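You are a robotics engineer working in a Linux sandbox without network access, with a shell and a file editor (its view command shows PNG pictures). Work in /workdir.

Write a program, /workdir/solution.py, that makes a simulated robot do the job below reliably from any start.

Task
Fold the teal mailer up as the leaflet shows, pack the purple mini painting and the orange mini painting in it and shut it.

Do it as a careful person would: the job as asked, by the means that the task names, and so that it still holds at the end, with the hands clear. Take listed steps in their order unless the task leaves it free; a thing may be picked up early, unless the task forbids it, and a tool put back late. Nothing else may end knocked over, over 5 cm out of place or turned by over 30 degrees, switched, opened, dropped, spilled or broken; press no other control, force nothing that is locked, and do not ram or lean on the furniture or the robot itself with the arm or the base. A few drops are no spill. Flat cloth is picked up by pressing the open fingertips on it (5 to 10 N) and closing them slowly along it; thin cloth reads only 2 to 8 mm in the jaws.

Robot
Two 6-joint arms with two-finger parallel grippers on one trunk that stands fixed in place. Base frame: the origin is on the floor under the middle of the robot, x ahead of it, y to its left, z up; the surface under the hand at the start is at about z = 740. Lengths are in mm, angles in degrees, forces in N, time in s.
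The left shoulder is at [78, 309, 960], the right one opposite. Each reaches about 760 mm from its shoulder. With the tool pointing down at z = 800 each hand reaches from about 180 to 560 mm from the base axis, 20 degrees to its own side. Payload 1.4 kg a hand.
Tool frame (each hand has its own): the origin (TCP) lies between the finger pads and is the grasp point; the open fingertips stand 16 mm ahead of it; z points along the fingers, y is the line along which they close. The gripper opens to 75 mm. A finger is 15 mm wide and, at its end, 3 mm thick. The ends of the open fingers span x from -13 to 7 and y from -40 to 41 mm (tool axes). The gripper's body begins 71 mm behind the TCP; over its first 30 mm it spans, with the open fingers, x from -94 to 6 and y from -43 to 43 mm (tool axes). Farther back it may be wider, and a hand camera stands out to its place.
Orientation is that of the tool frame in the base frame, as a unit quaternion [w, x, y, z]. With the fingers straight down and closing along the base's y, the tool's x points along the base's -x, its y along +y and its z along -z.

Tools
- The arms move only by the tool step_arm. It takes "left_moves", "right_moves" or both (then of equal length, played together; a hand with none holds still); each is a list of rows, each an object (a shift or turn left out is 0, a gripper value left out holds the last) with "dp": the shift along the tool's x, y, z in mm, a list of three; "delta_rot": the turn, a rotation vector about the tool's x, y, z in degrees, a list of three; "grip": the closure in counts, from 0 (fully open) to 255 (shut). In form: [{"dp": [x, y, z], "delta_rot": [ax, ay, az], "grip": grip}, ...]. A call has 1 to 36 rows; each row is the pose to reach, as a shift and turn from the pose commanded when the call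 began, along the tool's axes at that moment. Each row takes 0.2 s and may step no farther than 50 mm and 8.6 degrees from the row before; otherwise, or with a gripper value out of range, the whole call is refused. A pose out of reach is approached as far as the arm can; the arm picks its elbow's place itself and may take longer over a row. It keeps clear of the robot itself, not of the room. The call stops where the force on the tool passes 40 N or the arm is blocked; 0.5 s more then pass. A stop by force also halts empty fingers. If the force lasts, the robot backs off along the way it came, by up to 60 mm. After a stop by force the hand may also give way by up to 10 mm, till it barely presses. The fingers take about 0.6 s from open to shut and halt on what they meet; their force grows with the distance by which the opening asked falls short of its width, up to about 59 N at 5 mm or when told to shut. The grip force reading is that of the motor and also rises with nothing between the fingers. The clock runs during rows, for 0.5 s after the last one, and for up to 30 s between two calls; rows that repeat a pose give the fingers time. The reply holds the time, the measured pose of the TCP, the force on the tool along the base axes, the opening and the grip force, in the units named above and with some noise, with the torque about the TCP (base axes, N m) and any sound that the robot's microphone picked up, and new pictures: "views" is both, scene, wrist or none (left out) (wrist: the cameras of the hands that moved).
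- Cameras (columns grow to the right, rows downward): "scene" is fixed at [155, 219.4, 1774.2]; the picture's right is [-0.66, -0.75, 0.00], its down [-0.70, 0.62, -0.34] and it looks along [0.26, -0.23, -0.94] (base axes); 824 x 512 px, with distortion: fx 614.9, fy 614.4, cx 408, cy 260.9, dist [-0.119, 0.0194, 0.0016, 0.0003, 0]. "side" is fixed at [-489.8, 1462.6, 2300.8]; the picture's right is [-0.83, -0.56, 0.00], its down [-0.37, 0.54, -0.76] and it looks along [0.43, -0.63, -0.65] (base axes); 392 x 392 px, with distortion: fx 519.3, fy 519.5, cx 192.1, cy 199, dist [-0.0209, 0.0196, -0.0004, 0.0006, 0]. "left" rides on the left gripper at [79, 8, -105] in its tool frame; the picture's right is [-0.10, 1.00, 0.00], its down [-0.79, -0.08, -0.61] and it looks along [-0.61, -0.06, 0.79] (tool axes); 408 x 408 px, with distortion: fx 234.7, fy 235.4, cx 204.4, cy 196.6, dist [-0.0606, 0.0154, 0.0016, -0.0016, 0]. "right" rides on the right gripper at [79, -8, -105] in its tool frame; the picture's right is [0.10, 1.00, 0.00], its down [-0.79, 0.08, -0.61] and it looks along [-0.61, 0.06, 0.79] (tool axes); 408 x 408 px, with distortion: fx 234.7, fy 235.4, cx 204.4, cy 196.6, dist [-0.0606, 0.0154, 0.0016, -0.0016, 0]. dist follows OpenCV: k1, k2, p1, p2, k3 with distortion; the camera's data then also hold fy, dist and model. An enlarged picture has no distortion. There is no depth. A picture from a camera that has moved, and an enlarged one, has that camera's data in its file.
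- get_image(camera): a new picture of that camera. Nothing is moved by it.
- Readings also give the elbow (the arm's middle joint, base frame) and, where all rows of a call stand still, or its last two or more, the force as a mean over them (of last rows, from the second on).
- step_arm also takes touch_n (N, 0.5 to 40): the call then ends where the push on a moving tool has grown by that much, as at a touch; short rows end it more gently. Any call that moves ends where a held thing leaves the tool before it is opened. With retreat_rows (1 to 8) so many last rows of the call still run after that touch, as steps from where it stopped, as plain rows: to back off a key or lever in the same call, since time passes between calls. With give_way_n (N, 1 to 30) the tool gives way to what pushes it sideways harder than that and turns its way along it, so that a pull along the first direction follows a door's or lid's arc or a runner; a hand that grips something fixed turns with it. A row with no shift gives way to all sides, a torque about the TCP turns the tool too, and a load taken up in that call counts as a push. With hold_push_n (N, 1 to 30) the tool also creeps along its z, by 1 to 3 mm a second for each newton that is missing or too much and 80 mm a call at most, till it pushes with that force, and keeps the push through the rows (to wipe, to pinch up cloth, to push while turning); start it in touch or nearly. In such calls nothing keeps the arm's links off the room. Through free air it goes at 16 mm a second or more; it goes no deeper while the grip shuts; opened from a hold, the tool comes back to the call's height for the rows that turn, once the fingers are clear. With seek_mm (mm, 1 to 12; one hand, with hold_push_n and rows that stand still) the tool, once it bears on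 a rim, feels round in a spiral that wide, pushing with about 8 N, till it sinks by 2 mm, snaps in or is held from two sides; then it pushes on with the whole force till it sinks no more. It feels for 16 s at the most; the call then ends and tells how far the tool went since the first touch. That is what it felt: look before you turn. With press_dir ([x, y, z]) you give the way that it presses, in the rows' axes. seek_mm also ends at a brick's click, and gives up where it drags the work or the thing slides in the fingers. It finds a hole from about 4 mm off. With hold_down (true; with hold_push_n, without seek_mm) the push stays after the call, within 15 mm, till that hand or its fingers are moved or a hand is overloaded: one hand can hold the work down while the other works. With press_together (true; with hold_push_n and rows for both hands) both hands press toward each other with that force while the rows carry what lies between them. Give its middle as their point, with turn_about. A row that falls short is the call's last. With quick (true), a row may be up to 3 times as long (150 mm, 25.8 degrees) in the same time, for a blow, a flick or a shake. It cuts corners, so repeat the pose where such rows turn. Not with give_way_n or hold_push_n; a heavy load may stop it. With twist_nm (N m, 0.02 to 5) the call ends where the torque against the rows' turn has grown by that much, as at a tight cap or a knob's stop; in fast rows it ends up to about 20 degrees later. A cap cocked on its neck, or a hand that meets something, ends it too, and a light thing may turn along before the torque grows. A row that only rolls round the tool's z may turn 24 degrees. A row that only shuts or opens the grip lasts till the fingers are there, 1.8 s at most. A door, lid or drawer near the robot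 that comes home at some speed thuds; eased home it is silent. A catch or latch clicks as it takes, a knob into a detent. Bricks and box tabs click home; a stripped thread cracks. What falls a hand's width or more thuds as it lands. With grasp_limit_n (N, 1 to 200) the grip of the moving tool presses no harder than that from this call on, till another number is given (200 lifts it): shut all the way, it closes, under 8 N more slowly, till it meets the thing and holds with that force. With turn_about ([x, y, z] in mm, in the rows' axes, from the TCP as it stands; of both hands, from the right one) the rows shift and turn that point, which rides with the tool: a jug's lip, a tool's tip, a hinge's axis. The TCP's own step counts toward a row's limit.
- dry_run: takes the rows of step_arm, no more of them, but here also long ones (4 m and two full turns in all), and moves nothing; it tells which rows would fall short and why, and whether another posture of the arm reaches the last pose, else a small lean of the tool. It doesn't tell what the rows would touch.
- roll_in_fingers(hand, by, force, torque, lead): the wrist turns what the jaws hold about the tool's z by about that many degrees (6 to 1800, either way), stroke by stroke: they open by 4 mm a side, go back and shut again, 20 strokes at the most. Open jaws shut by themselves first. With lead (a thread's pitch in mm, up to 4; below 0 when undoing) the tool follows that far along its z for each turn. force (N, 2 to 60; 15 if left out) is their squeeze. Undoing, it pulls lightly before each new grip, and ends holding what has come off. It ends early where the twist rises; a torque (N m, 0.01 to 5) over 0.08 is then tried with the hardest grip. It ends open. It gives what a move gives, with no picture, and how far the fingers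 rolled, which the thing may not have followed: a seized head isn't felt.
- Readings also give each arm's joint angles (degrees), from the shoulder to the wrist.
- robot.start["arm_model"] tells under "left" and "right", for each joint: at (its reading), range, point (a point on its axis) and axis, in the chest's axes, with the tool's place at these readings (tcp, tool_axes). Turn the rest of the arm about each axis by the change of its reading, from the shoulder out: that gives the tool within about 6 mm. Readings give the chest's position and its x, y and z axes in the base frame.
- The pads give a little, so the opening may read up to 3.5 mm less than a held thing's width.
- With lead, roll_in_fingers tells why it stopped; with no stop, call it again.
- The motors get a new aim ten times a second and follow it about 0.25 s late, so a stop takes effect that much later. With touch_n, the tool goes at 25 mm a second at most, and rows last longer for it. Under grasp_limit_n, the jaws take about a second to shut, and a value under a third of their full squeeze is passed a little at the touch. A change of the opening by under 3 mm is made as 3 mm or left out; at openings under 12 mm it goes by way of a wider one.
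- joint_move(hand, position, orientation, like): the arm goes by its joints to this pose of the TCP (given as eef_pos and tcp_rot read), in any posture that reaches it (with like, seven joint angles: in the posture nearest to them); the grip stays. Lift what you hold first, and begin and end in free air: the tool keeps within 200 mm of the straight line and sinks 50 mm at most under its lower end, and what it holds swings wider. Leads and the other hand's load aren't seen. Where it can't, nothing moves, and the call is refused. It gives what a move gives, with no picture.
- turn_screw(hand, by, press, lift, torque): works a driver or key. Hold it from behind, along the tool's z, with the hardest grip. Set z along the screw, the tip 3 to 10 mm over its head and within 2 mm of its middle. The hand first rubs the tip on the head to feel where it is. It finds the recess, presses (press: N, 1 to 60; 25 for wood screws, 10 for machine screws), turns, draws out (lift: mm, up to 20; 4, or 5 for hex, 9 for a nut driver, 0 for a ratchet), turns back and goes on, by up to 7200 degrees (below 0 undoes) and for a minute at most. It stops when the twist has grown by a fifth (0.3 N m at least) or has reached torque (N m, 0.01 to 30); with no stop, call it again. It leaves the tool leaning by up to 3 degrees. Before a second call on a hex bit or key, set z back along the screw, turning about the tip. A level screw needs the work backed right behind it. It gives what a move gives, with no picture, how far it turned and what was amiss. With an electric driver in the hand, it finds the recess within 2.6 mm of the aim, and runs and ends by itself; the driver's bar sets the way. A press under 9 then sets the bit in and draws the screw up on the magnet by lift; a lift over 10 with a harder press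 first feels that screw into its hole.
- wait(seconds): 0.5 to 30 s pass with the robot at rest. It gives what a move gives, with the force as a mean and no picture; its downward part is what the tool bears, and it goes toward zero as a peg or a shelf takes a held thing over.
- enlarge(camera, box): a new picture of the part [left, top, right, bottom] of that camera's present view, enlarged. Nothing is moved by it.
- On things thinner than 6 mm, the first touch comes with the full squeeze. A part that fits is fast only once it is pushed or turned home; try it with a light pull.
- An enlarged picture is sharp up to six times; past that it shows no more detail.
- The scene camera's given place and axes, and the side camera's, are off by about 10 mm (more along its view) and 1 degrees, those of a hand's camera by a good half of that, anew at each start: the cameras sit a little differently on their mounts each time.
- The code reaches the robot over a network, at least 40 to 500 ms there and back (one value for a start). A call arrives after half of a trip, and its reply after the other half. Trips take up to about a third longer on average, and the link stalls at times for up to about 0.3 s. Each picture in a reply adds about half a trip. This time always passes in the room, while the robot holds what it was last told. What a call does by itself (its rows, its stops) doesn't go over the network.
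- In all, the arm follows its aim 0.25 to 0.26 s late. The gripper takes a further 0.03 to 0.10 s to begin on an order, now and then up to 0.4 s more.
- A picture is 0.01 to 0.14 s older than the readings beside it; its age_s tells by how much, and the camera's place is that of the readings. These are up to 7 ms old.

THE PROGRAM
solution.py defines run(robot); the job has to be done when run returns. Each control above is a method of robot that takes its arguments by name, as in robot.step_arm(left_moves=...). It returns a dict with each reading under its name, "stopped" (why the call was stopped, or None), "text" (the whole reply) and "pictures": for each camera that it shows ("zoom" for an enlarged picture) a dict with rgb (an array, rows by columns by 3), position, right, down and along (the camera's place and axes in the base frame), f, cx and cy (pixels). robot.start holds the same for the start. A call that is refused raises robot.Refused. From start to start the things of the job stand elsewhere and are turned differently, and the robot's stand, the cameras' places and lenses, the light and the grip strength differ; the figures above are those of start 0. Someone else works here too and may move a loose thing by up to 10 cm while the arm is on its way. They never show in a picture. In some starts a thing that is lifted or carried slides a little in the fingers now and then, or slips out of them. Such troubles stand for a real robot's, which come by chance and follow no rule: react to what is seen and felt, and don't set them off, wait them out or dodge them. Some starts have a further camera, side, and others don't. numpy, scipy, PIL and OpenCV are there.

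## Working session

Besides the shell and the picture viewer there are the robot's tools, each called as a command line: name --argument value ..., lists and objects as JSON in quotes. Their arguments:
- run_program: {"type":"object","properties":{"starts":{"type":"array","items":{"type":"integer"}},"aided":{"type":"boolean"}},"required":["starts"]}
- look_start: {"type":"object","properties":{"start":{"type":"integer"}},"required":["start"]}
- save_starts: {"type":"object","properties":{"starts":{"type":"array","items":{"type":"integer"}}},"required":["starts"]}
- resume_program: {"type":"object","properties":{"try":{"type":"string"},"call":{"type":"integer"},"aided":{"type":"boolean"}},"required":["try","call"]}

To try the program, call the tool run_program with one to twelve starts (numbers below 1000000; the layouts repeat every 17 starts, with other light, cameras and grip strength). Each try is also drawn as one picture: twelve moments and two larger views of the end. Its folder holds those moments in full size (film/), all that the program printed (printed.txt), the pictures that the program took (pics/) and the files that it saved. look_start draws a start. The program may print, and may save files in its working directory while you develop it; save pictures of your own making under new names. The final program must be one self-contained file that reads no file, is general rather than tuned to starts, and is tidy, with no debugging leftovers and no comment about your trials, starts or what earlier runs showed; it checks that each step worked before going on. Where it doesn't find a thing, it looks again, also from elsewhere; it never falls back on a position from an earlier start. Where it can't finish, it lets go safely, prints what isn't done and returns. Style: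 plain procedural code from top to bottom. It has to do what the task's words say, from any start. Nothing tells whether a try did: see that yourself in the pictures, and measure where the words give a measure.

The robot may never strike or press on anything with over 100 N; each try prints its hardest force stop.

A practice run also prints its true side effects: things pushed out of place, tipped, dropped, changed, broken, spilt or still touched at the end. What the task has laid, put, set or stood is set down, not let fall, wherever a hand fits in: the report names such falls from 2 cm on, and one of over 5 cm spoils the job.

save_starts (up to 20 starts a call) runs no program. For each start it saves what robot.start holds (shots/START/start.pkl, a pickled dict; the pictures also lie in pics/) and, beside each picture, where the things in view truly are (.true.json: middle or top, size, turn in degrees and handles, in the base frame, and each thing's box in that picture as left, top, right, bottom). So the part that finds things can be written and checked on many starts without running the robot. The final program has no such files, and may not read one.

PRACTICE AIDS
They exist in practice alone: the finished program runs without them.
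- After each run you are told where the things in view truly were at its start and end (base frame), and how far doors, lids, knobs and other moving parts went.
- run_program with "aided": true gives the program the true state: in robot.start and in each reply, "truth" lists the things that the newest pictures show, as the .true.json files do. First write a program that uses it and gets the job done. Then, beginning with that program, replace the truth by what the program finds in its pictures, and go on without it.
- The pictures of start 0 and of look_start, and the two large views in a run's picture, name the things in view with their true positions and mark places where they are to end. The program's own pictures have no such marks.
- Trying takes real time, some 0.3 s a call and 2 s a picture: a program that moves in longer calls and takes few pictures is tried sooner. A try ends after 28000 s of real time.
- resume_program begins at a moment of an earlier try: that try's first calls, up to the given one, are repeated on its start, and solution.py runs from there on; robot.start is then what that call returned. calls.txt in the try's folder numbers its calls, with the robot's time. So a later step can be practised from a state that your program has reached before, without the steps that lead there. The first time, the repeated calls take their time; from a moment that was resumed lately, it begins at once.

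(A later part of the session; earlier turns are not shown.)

```bash
cd /workdir/dev; ls; wc -l src/*; cat mk.py; cat hook.py
```

```text
b.sh
cal.py
cal11.pkl
cal2.py
cal3.py
cal8.pkl
chk.py
clr.py
d1.py
d2.py
d3.py
d4.py
d5.py
d6.py
dp.py
e1.py
e10.py
e2.py
e3.py
e4.py
e5.py
e6.py
e7.py
e8.py
e9.py
fake.py
fk.py
fk2.py
g1.py
g2.py
g3.py
g4.py
hand.py
hook.py
kin.py
lib0.py
log0.pkl
mk.py
mont.py
o1.py
o2.py
o3.py
o4.py
o5.py
o5b.py
o6.py
o7.py
o8.py
o9.py
opt.py
plot.py
pnp.pkl
pnp.py
rect.py
res.py
src
stiff.py
stiff2.py
sub.py
t1.py
t2.py
t3.py
t4.py
t5.py
t6.py
t_loop.py
tb.py
top.py
wd.py
x0.py
x1.py
x2.py
x3.py
   74 src/10_head.py
  368 src/20_arm.py
   95 src/30_model.py
  372 src/40_vision.py
  169 src/50_handle.py
  468 src/60_fold.py
  126 src/70_lid.py
  201 src/90_main.py
 1873 total
"""mk.py exp.py [run:checkpoint]"""
import sys,glob,pickle,os
os.chdir('/workdir/dev')
src=''.join(open(f).read() for f in sorted(glob.glob('src/*.py')))
if len(sys.argv)>1:
    res='None'
    if len(sys.argv)>2:
        n,name=sys.argv[2].split(':');d=glob.glob('/workdir/runs/%s*'%n.zfill(3))[0];c=pickle.load(open(d+'/ck.pkl','rb'))[name];res=repr(c);print('resume',os.path.basename(d),'call',c[0])
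    src+='\nRESUME='+res+'\n'+open('hook.py').read().replace('WD_SECONDS',os.environ.get('WD','2400'))+open(sys.argv[1]).read()
compile(src,'solution.py','exec');open('../solution.py','w').write(src)

# ======== DEV HOOK
import pickle as _pk, os as _os, threading as _th, time as _time
np.set_printoptions(precision=1, suppress=True, linewidth=200)
TRUTH = {}
def _note(r):
    for t in (r.get('truth') or []): TRUTH[t['name'].replace('teal mailer ', '')] = dict(t, seen=r.get('clock'))
class Spy:
    def __init__(s, r): s.r = r; s.start = r.start; s.Refused = r.Refused; s.n = 0; _note(r.start)
    def __getattr__(s, k):
        def f(**a):
            r = getattr(s.r, k)(**a); s.n += 1; _note(r)
            for l in r['text'].split('\n'):
                if k in ('step_arm','wait') and not l.startswith(('left_', 'right_', 'chest', 'clock', 'truth')) and 'joints allow' not in l and 'stops so far' not in l and l.strip(): print('  >>', l[:160])
            return r
        return f
def loc(p): return rot([0, 0, -S['place'][2]]) @ (p - at(0, 0, 0))
def truth(tag=''):
    ab = lambda n: ''.join(w[0] for w in n.split()).upper() + ('p' if n.endswith('top') else '')
    m = TRUTH.get('teal mailer')
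    if m: print(f"  T{S['reply']['clock']:.0f} {tag} box", m['centre'], m['yaw'], m.get('tilt'), ' '.join(f"{ab(n)}={t['now']:.0f}" for n, t in sorted(TRUTH.items()) if abs(t.get('now', 0)) > 3.4))
def peek(tag='', w=100, p=None):
    c = shifted(S['cam0'], S['scene error']); u, v = project(c, at(0, 20, 40) if p is None else p); H, W = S['cam0']['rgb'].shape[:2]; wx = w * W / H
    S['robot'].enlarge(camera='scene', box=[int(max(0, u - wx)), int(max(0, v - w)), int(min(W, u + wx)), int(min(H, v + w))]); truth(tag)
def rep(*hs):
    print(f"   t{S['reply']['clock']:.0f}", *[f"{h[0]} {loc(true_tip(h))} e{loc(true_tip(h)) - loc(here(h)['point'])} o{opening(h):.1f}/{S['reply'][h+'_grip_force']:.1f}" for h in hs])
_CK = {}
def ck(name):
    _CK[name] = (S['robot'].n + S.get('n0', 0), _pk.dumps({k: ({a: b for a, b in v.items() if a not in ('pictures', 'arm_model', 'truth')} if k == 'reply' else v) for k, v in S.items() if k != 'robot'}))
    _pk.dump(_CK, open('ck.pkl', 'wb')); print('== ck', name, _CK[name][0], 't%.0f' % S['reply']['clock'])
def _bark(): print('WATCHDOG', flush=True); _os._exit(1)
_t = _th.Timer(WD_SECONDS, _bark); _t.daemon = True; _t.start()
def dev_start(robot):
    robot = Spy(robot)
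    if RESUME:
        n, blob = RESUME; S.update(_pk.loads(blob)); S['robot'] = robot; S['n0'] = n
    else:
        begin(robot); c = camera_of(robot.start['pictures']['scene']); c['rgb'] = np.zeros(c['rgb'].shape[:2] + (0,)); S['cam0'] = c
    return robot
def DBG(tag, *hs):
    if hs: rep(*hs)
    peek(tag)
def tipzoom(h, tip, w=34, tag=''):
    s = SIDE[h]; d = vec(*tip) - vec(79, 8 * s, -105)
    rt = vec(-.1 * s, 1, 0); dn = vec(-.79, -.08 * s, -.61); al = vec(-.61, -.06 * s, .79)
    u = 204 + 235 * d @ rt / (d @ al); v = 197 + 235 * d @ dn / (d @ al)
    S['robot'].enlarge(camera=h, box=[int(max(0,u - w)), int(max(0,v - w)), int(min(408,u + w)), int(min(408,v + w))]); rep(h)
    if tag: truth(tag)
def dry(h, p, R):
    p0, R0 = S[h]['command']
    return S['robot'].dry_run(**{h + '_moves': [dict(dp=(R0.T @ (p - p0)).tolist(), delta_rot=rotvec(R0.T @ R).tolist())]})['text']
_ZN=[0]
def ZOOM(h, w=100, tip=None):
    s = SIDE[h]; d = vec(2,0,16) - vec(79, 8 * s, -105)
    rt = vec(-.1 * s, 1, 0); dn = vec(-.79, -.08 * s, -.61); al = vec(-.61, -.06 * s, .79)
    u = 204 + 235 * d @ rt / (d @ al); v = 197 + 235 * d @ dn / (d @ al)
    r = S['robot'].enlarge(camera=h, box=[int(max(0,u - w)), int(max(0,v - w)), int(min(408,u + w)), int(min(408,v + w))])
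    pic = r['pictures']['zoom']; c = camera_of(pic); tcp, axes = read_pose(h)
    c.update(joints=read_joints(h), in_tool=(axes.T @ (c["position"] - tcp), axes.T @ c["axes"])); c = mounted(c, h, S[h]['zero'], S[h]['mount'])
    im = np.ascontiguousarray(pic['rgb'][..., ::-1]); L = lambda P, col: cv2.polylines(im, [np.int32(np.clip(project(c, P), -2000, 2000) * 8)], True, col, 1, cv2.LINE_AA, 3)
    for n, (R, t) in panel_frames(S['place'], S['folds']).items():
        k = vec(*PANELS[n][3]); L(np.c_[k, np.full(len(k), 3)] @ R.T + t, (0, 0, 255))
    p, R = true_pose(h); o = opening(h) / 2
    for g in (-1, 1): L(vec((7, g * o, 16), (7, g * (o + 3), 16), (-3, g * (o + 3), 16), (-3, g * o, 16)) @ R.T + p, (0, 255, 255))
    _ZN[0] += 1; cv2.imwrite('z%02d.png' % _ZN[0], im); rep(h)
def DBG2(angle, force, h):
    e = loc(true_tip(h)) - loc(here(h)['point']); print(f"[{angle:.0f}:F{force:.1f} e{e[0]:.0f},{e[1]:.0f},{e[2]:.0f}]", end='')

import sys as _sys, builtins as _b
_LOG = open('log.txt', 'w')
def print(*a, **k):
    _b.print(*a, **k, file=_LOG, flush=True)
    if VERBOSE or (a and isinstance(a[0], str) and a[0].startswith(('stopped', 'trying', 'the mailer', 'while'))): _b.print(*a, **k, flush=True)
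def SEEN(loose):
    print('  see', S['place'], {n: round(S['folds'][n]) for n in loose}); truth('seen')
def SKIP(i): return i <= S.get('done', -1) or i > LAST
def DONE(i):
    S['done'] = i; ck('s%d' % i); print('=====', STEPS[i][0], 'real %.0f' % (_time.time() - _T0), 'cpu %.0f' % _time.process_time(), S.get('table') if i == 0 else '')
_T0 = _time.time(); VERBOSE = False; LAST = 99

_locate = locate; _photo = photo; _DUMP = []
def photo(name):
    c = _photo(name); S['lastcam'] = None; _LAST[name] = c; return c
_LAST = {}
def locate(hand, loose=()):
    before = S['place'].copy(), dict(S['folds'])
    try: _locate(hand, loose)
    finally:
        c = _LAST[hand]; _DUMP.append(dict(cam=dict(c, rgb=c['rgb'].astype(np.uint8)), before=before, after=(S['place'].copy(), dict(S['folds'])), loose=loose, t=S['reply']['clock'], hand=hand,
            truth={n: t.get('now', t.get('centre')) for n, t in TRUTH.items()}))
        _pk.dump(_DUMP[-1], open('loc%03d.pkl' % len(_DUMP), 'wb'))
```

```bash
cd /workdir/dev; cat src/10_head.py src/20_arm.py
```

```text
"""Fold the teal mailer, pack the two mini paintings and shut it.

Lengths are in mm, angles in degrees, forces in N. The mailer's frame has its
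origin on the table under the middle of the base panel, X to the right wall,
Y to the lid and Z up.
"""
import itertools
import re

import cv2
import numpy as np
from scipy.optimize import least_squares
from scipy.spatial import cKDTree
from scipy.spatial.distance import cdist
from scipy.spatial.transform import Rotation

S = {}  # what is known about the arms and the things, filled in by run()
SIDE = {"left": 1, "right": -1}
OTHER = {"left": "right", "right": "left"}
TABLE = 740.0


class Trouble(Exception):
    """A step could not be done or did not have its effect."""


# ---------------------------------------------------------------- geometry

def vec(*values):
    return np.array(values, float)


UP = vec(0, 0, 1)


def unit(v):
    return np.asarray(v, float) / np.linalg.norm(v)


def sin(degrees):
    return np.sin(np.radians(degrees))


def cos(degrees):
    return np.cos(np.radians(degrees))


def wrap(degrees):
    return (degrees + 180) % 360 - 180


def rot(vector):
    """Rotation matrix of a rotation vector in degrees."""
    return cv2.Rodrigues(np.radians(np.asarray(vector, float)))[0]


def rotvec(matrix):
    return np.degrees(Rotation.from_matrix(matrix).as_rotvec())


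def tool_axes(z, y):
    """Orientation with the fingers along z that closes as nearly along y as it can."""
    z = unit(z)
    y = unit(y - z * (z @ y))
    return np.column_stack([np.cross(y, z), y, z])


def leaning(toward, degrees):
    """Direction of the fingers when the wrist leans that far toward a level direction."""
    return -UP * cos(degrees) - unit(toward) * sin(degrees)


DOWN = tool_axes(-UP, vec(0, 1, 0))

# ---------------------------------------------------------------- the arms

WRIST_TO_TCP = vec(44.05, 0, 166.25)
FLANGE = vec([0, 0, 1], [0, 1, 0], [-1, 0, 0])
TIP = vec(2, 0, 16)  # end of the shut fingers, in the tool frame
STIFFNESS = np.radians([80, 80, 80, 10, 10, 10])  # N m for each degree of lag
FRICTION = vec(.25, .85, .58, .52, .57, .38)  # lag at which a joint starts to move
FLEX = vec(.04, .04, .04, .4, .4, .4)  # degrees for each N m, unseen by the motors
PLAY = vec(.19, .05, .04, .07, .06, .06)
SHUT, OPEN = 0.0, 75.0
GRIP = 20
FINGER_BALLS = vec((2, 1, 12, 6), (-5, 3, -2, 12), (-5, 5, -20, 13), (-28, 5, -22, 13), (-5, 10, -42, 14),
                   (-32, 10, -42, 15), (-58, 10, -45, 15), (-84, 10, -54, 14))
BODY_BALLS = vec(*[(x, y, -70, 19) for x in (-82, -57, -31, -6) for y in (-29, 0, 29)],
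                 *[(-44, 0, z, 33) for z in (-105, -135, -165)], *[(x, 0, -119, 12) for x in (5, 28, 50)], (85, 0, -118, 26))


def arm_pose(hand, q):
    """TCP, orientation, and the joints' axes and places for six joint angles."""
    swing = rot([0, 0, q[0]])
    base = vec(60, 300 * SIDE[hand], 960)
    upper, fore, link = (swing @ rot([0, a, 0]) for a in np.cumsum(q[1:4]))
    shoulder = base + swing @ vec(20, 0, 0)
    elbow = shoulder + upper @ vec(0, 0, 264)
    pitch = elbow + fore @ vec(245, 0, 60)
    wrist = pitch + link @ vec(74.05, 0, 0)
    yawed = link @ rot([0, 0, q[4]])
    axes = yawed @ rot([q[5], 0, 0]) @ FLANGE
    joints = vec(UP, swing[:, 1], swing[:, 1], swing[:, 1], link[:, 2], yawed[:, 0])
    return wrist + axes @ WRIST_TO_TCP, axes, joints, vec(base, shoulder, elbow, pitch, wrist, wrist)


def arm_joints(hand, tcp, axes):
    """Joint angles for a pose, and how many degrees they stay within their ranges."""
    wrist = tcp - axes @ WRIST_TO_TCP - vec(60, 300 * SIDE[hand], 960)
    swing = np.arctan2(wrist[1], wrist[0])
    m = rot([0, 0, -np.degrees(swing)]) @ axes @ FLANGE.T
    pitch = np.arctan2(-m[2, 0], m[0, 0])
    r = np.hypot(*wrist[:2]) - 20 - 74.05 * np.cos(pitch)
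    z = wrist[2] + 74.05 * np.sin(pitch)
    upper, fore = 264.0, np.hypot(245, 60)
    spare = upper + fore - np.hypot(r, z)
    d = min(np.hypot(r, z), upper + fore - .01)
    shoulder = np.arctan2(r, z) - np.arccos((upper ** 2 + d * d - fore ** 2) / (2 * upper * d))
    elbow = np.pi - np.arccos((upper ** 2 + fore ** 2 - d * d) / (2 * upper * fore)) - np.arctan2(245, 60)
    q = np.degrees([swing, shoulder, elbow, pitch - shoulder - elbow,
                    np.arcsin(np.clip(m[1, 0], -1, 1)), np.arctan2(-m[1, 2], m[1, 1])])
    return q, min(88 - abs(q[3]), 88 - abs(q[4]), 118 - abs(q[5]), 85 - q[2], q[2] + 70, spare - 2)


def weight_torque(hand, q):
    _, axes, joints, at = arm_pose(hand, q)
    masses = [(1.4, (at[1] + at[2]) / 2, 2), (1.0, (at[2] + at[3]) / 2, 3), (.45, (at[3] + at[4]) / 2, 4),
              (.4, at[4] + axes @ vec(0, 0, 25), 5), (.7, at[4] + axes @ vec(2, 0, 85), 6)]
    torque = np.zeros(6)
    for kg, centre, carried_by in masses:
        lever = (centre - at[:carried_by]) / 1000
        torque[:carried_by] += (joints[:carried_by] * np.cross(lever, -9.81 * kg * UP)).sum(1)
    return torque


def lever_arms(hand, q, tip):
    """Joint torques (rows) for unit forces (columns) at a point of the tool."""
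    tcp, axes, joints, at = arm_pose(hand, q)
    return np.cross(joints, tcp + axes @ tip - at) / 1000


def give(hand, q, lead, load):
    """How far the links stand from the motors' readings, apart from the zero offsets."""
    return FLEX * (weight_torque(hand, q) - load) - PLAY * lead / FRICTION


def read_pose(hand):
    reply = S["reply"]
    w, x, y, z = reply[hand + "_tcp_rot"]
    return vec(*reply[hand + "_eef_pos"]), Rotation.from_quat([x, y, z, w]).as_matrix()


def read_joints(hand):
    """The links' angles as well as they are known, without the zero offsets."""
    arm = S[hand]
    q = arm_joints(hand, *read_pose(hand))[0]
    return q + give(hand, q, arm["lead"], lever_arms(hand, q, arm["tip"]) @ arm["push"])


def true_pose(hand):
    return arm_pose(hand, read_joints(hand) + S[hand]["zero"])[:2]


def true_tip(hand):
    tcp, axes = true_pose(hand)
    return tcp + axes @ S[hand]["tip"]


def opening(hand):
    return S["reply"][hand + "_opening"]


def take_over(hand):
    """Start planning afresh from where the arm stands."""
    arm = S[hand]
    arm.update(command=read_pose(hand), lead=np.zeros(6), trim=np.zeros(6), push=np.zeros(3))
    arm["pose"] = true_pose(hand)


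def way(point, axes, width=None, push=(0, 0, 0), tip=TIP):
    """A waypoint: where a point of the tool is to be, and the force that it is to exert."""
    return dict(point=vec(*point), axes=axes, width=width, push=vec(*push), tip=tip)


def raised(waypoint, height):
    """The waypoint higher up, without its push."""
    return dict(waypoint, point=waypoint["point"] + height * UP, push=np.zeros(3))


def beam_gap(hand, q, width):
    """How far the hand and its wrist stay from the beam that carries the arms."""
    tcp, axes, _, joints = arm_pose(hand, q)
    jaw = 22 + width / 2
    parts = vec((85, 0, -118), (-44, 0, -100), (-80, -30, -70), (-80, 30, -70), (0, jaw, -50), (0, -jaw, -50))
    beyond = np.vstack([joints[3:5], tcp + parts @ axes.T])[:, ::2] - (159, 852)
    distance = np.linalg.norm(np.maximum(beyond, 0), axis=1) + np.minimum(beyond.max(1), 0)
    return (distance - (49, 38, 23, 37, 30, 30, 24, 24)).min()


def margin(hand, waypoint):
    """About how many degrees the command for a waypoint stays within what the arm may do."""
    q, spare = arm_joints(hand, waypoint["point"] - waypoint["axes"] @ waypoint["tip"], waypoint["axes"])
    if spare < 0:
        return spare
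    q = q - S[hand]["zero"] + lever_arms(hand, q, waypoint["tip"]) @ waypoint["push"] * (1 / STIFFNESS + FLEX)
    width = OPEN if waypoint["width"] is None else waypoint["width"]
    return min(arm_joints(hand, *arm_pose(hand, q)[:2])[1], beam_gap(hand, q, width) / 3)


def motor_aim(hand, tcp, axes, push, tip):
    """Joint command that gets the tool to a true pose against friction, flex and a load."""
    arm = S[hand]
    q = arm_joints(hand, tcp, axes)[0]
    arm["lead"] = np.clip(arm["lead"] + 6 * (q - arm_joints(hand, *arm["pose"])[0]), -FRICTION, FRICTION)
    arm.update(pose=(tcp, axes), push=push, tip=tip)
    load = lever_arms(hand, q, tip) @ push
    return q - arm["zero"] - give(hand, q, arm["lead"], load) + arm["lead"] + arm["trim"] + load / STIFFNESS


def call(control, **arguments):
    """Use one of the robot's controls, keeping its readings and counting the clicks that it heard."""
    reply = S["reply"] = getattr(S["robot"], control)(**arguments)
    S["clicks"] += "".join(re.findall("heard:.*", reply["text"])).count("click")
    return reply


def send(rows, **options):
    """Play lists of (joint command, opening), one for each hand that moves.

    Card that comes away from a finger pad ends a call early; the rest is then played on.
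    """
    done, total = 0, len(next(iter(rows.values())))
    for _ in range(total // 30 + 8):
        steps = {}
        for hand, own in rows.items():
            start, start_axes = S[hand]["command"]
            poses = [arm_pose(hand, q)[:2] for q, _ in own[done:done + 33]]
            steps[hand] = vec(*[np.r_[start_axes.T @ (tcp - start), rotvec(start_axes.T @ axes)] for tcp, axes in poses])
            S[hand]["command"] = poses[-1]
        extra = int(max(max(np.linalg.norm(own[0, :3]) / 48, np.linalg.norm(own[0, 3:]) / 8.4) for own in steps.values()))
        moves = {}
        for hand, own in steps.items():
            eased = [own[0] * (k + 1) / (extra + 1) for k in range(extra)] + list(own)
            moves[hand + "_moves"] = [dict(dp=step[:3].tolist(), delta_rot=step[3:].tolist()) for step in eased]
            for row, (_, width) in zip(moves[hand + "_moves"][extra:], rows[hand][done:]):
                if width is not None:
                    row["grip"] = int(np.clip(round(255 * (1 - width / OPEN)), 0, 255))
        reply = call("step_arm", **moves, **options)
        if reply["stopped"] and "left the tool" in reply["text"]:
            done = min(total - 1, done + max(0, int(re.search(r"in row (\d+)", reply["text"])[1]) - 1 - extra))
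            for hand in rows:
                S[hand]["command"] = read_pose(hand)
        elif reply["stopped"] or "out of reach" in reply["text"]:
            for hand in SIDE if reply["stopped"] else rows:
                take_over(hand)
            raise Trouble("a move was cut short: %s" % (reply["stopped"] or "out of reach"))
        else:
            done += 33
            if done >= total:
                return
    raise Trouble("a move was cut short again and again")


def move(paths, step=22, turn=5, dwell=0, **options):
    """Take each hand in paths along straight lines through its waypoints, all in step."""
    for hand, path in paths.items():
        if min(arm_joints(hand, w["point"] - w["axes"] @ w["tip"], w["axes"])[1] for w in path) < 0:
            raise Trouble("the %s arm can't reach a waypoint" % hand)
    rows = {hand: [] for hand in paths}
    for index in range(max(map(len, paths.values()))):
        legs, count = {}, 1
        for hand, path in paths.items():
            goal = path[min(index, len(path) - 1)]
            tcp, axes = S[hand]["pose"]
            point, push = tcp + axes @ goal["tip"], S[hand]["push"]
            shift, twist, more = goal["point"] - point, rotvec(axes.T @ goal["axes"]), goal["push"] - push
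            legs[hand] = point, axes, push, shift, twist, more, goal
            count = max(count, np.linalg.norm(shift) / step, np.linalg.norm(twist) / turn, np.linalg.norm(more) / 1.5)
        for part in np.linspace(0, 1, int(np.ceil(count)) + 1)[1:]:
            for hand, (point, axes, push, shift, twist, more, goal) in legs.items():
                now = axes @ rot(twist * part)
                q = motor_aim(hand, point + shift * part - now @ goal["tip"], now, push + more * part, goal["tip"])
                rows[hand].append((q, goal["width"]))
    send({hand: own + own[-1:] * dwell for hand, own in rows.items()}, **options)


def settle(*hands):
    """Nudge free hands the rest of the way that joint friction kept them from."""
    for _ in range(3):
        rows = {}
        for hand in hands:
            arm = S[hand]
            tcp, axes = arm["pose"]
            if np.linalg.norm(true_tip(hand) - tcp - axes @ arm["tip"]) < .9:
                continue
            error = arm_joints(hand, tcp, axes)[0] - read_joints(hand) - arm["zero"]
            lag = error + arm["lead"] + arm["trim"]
            sign = np.sign(error)
            lead = np.where(abs(error) > .07, sign * np.maximum(sign * lag, .75 * FRICTION), lag - error)
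            arm["lead"] = np.clip(lead, -FRICTION, FRICTION)
            arm["trim"] = np.clip(lead - arm["lead"], -FRICTION, FRICTION)
            rows[hand] = [(motor_aim(hand, tcp, axes, arm["push"], arm["tip"]), None)]
        if not rows:
            return
        send(rows)


def here(hand, shift=(0, 0, 0), width=None, push=(0, 0, 0)):
    """The hand's present waypoint, shifted."""
    tcp, axes = S[hand]["pose"]
    tip = S[hand]["tip"]
    return way(tcp + axes @ tip + shift, axes, width, push, tip)


def eased(hand):
    """A waypoint where the hand has truly got to, with no push."""
    return dict(here(hand), point=true_tip(hand))


def catch_up(points, share=(1, 1, 1), most=25):
    """Aim farther and farther beyond given points, till fingertips that are held back get there."""
    for _ in range(4):
        lags = {hand: (point - true_tip(hand)) * share for hand, point in points.items()}
        if max(map(np.linalg.norm, lags.values())) < 1.5:
            return
        paths = {hand: [here(hand, .8 * lag, push=S[hand]["push"])] for hand, lag in lags.items()}
        if max(np.linalg.norm(paths[hand][0]["point"] - point) for hand, point in points.items()) > most:
            return
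        move(paths, step=4)


def swing_path(hand, start, goal):
    """Waypoints from start to goal by way of the joints, so that no joint passes its end, without dipping."""
    first, last = (arm_joints(hand, w["point"] - w["axes"] @ w["tip"], w["axes"])[0] for w in (start, goal))
    height = (start["point"] + start["axes"] @ (goal["tip"] - start["tip"]))[2]
    path = []
    for part in np.linspace(0, 1, 3 + int(np.abs(last - first).max() / 8))[1:]:
        tcp, axes = arm_pose(hand, first + (last - first) * part)[:2]
        point = tcp + axes @ goal["tip"]
        point[2] = max(point[2], min(TABLE + 200, height + (goal["point"][2] - height) * part))
        path.append(dict(goal, point=point, axes=axes))
    return path


def hand_balls(hand, waypoint, width):
    """Centres and radii of balls that cover a hand and its forearm."""
    tcp = waypoint["point"] - waypoint["axes"] @ waypoint["tip"]
    _, _, spindles, joints = arm_pose(hand, arm_joints(hand, tcp, waypoint["axes"])[0])
    balls = np.vstack([(FINGER_BALLS + (0, width / 2, 0, 0)) * (1, side, 1, 1) for side in (1, -1)] + [BODY_BALLS])
    links = np.vstack([np.linspace(joints[4], joints[3], 3), np.linspace(joints[3], joints[2], 8), joints[4] + 64 * spindles[4]])
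    return np.vstack([tcp + balls[:, :3] @ waypoint["axes"].T, links]), np.r_[balls[:, 3], np.full(len(links), 44)]


def arm_gap(own, other):
    """The room between two arms' balls, beyond the berth that the robot keeps."""
    return (cdist(own[0], other[0]) - 1.6 * (own[1][:, None] + other[1])).min()


def route(hand, start, goal):
    """The shortest of a few ways that keeps clear of the mailer, the table and the other arm, and what room it lacks."""
    card = cKDTree(mailer_points())
    other = hand_balls(OTHER[hand], here(OTHER[hand]), opening(OTHER[hand]))
    widths = {opening(hand), opening(hand) if goal["width"] is None else goal["width"]}

    def room(waypoint):
        gaps = [(5 * margin(hand, waypoint) + 10, (card.query(centres)[0] - radii).min(), (centres[:, 2] - radii).min() - TABLE,
                 arm_gap((centres, radii), other))
                for centres, radii in (hand_balls(hand, waypoint, width) for width in widths)]
        return np.min(gaps, 0)

    def lack(path, needed):
        return max(0, (needed - vec(*map(room, path))).max())

    def detours(end, needed):
        """Straight ways out from one end, with their lengths and what room they lack."""
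        shifts = [vec(-back, out * SIDE[hand], up) for up in (0, 40, 90, 140) for out in (0, 70, 140) for back in (0, 60)]
        for shift in shifts + [-distance * end["axes"][:, 2] for distance in (50, 100)]:
            steps = [dict(end, point=end["point"] + shift * part) for part in (.25, .5, .75, 1)]
            yield np.linalg.norm(shift), lack(steps, needed), steps[-1]

    first, last = (np.minimum(room(end) - 1, 15) for end in (start, goal))
    direct, best = swing_path(hand, start, goal), (np.inf, [])
    if not lack(direct, np.minimum(first, last)):
        return 0, direct
    needed = np.r_[15, 15, 15, min(first[3], last[3])]
    pairs = itertools.product(detours(start, first), detours(goal, last))
    for (_, early, out), (_, late, back) in sorted(pairs, key=lambda p: p[0][0] + p[1][0] + 50 * (p[0][1] + p[1][1]))[:200]:
        swing = [out] + swing_path(hand, out, back)
        best = min(best, (max(early, late, lack(swing, needed)), swing + [goal]), key=lambda option: option[0])
        if best[0] <= 0:
            break
    return best


def parking(hand):
    return way((290, 260 * SIDE[hand], 960), rot(-25 * SIDE[hand] * UP) @ rot([0, -5, 0]) @ DOWN, OPEN)


def travel(goals):
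    """Take hands through free air to their goals, by way of their parking places if need be."""
    paths = {}
    for hand, goal in goals.items():
        lack, paths[hand] = route(hand, here(hand), goal)
        if lack > 8:
            stop = dict(parking(hand), width=None)
            legs = route(hand, here(hand), stop), route(hand, stop, goal)
            print('  LACK', hand, round(lack), round(legs[0][0]), round(legs[1][0]), __import__('sys')._getframe(1).f_code.co_name)
            if max(legs[0][0], legs[1][0]) < lack - 3:
                paths[hand] = legs[0][1] + legs[1][1]
    move(paths, step=36, turn=7, grasp_limit_n=200)


def park(*hands):
    travel({hand: parking(hand) for hand in hands})


def backed(waypoint, distance):
    """The waypoint drawn back along the fingers, without its push."""
    return dict(waypoint, point=waypoint["point"] - distance * waypoint["axes"][:, 2], push=np.zeros(3))


def withdraw(hand):
    """Let go of whatever the hand is at, and draw it back as far as the arm allows."""
    move({hand: [dict(eased(hand), width=min(OPEN, opening(hand) + 20))]}, dwell=2, grasp_limit_n=200)
    ways = [backed(here(hand), 60), raised(backed(here(hand), 30), 40), raised(here(hand), 50), here(hand)]
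    move({hand: [max(ways, key=lambda waypoint: min(margin(hand, waypoint), 2))]}, step=12)


def free_hands():
    """After a step has gone wrong, bring both hands to their parking places."""
    for act in (withdraw, park, park):
        for hand in ("right", "left"):
            try:
                act(hand)
            except Trouble as trouble:
                print("while freeing the %s hand, %s" % (hand, trouble))
    for hand in SIDE:
        tcp, axes = S[hand]["command"]
        x, y, z, w = Rotation.from_matrix(axes).as_quat()
        call("joint_move", hand=hand, position=tcp.tolist(), orientation=[w, x, y, z])
```

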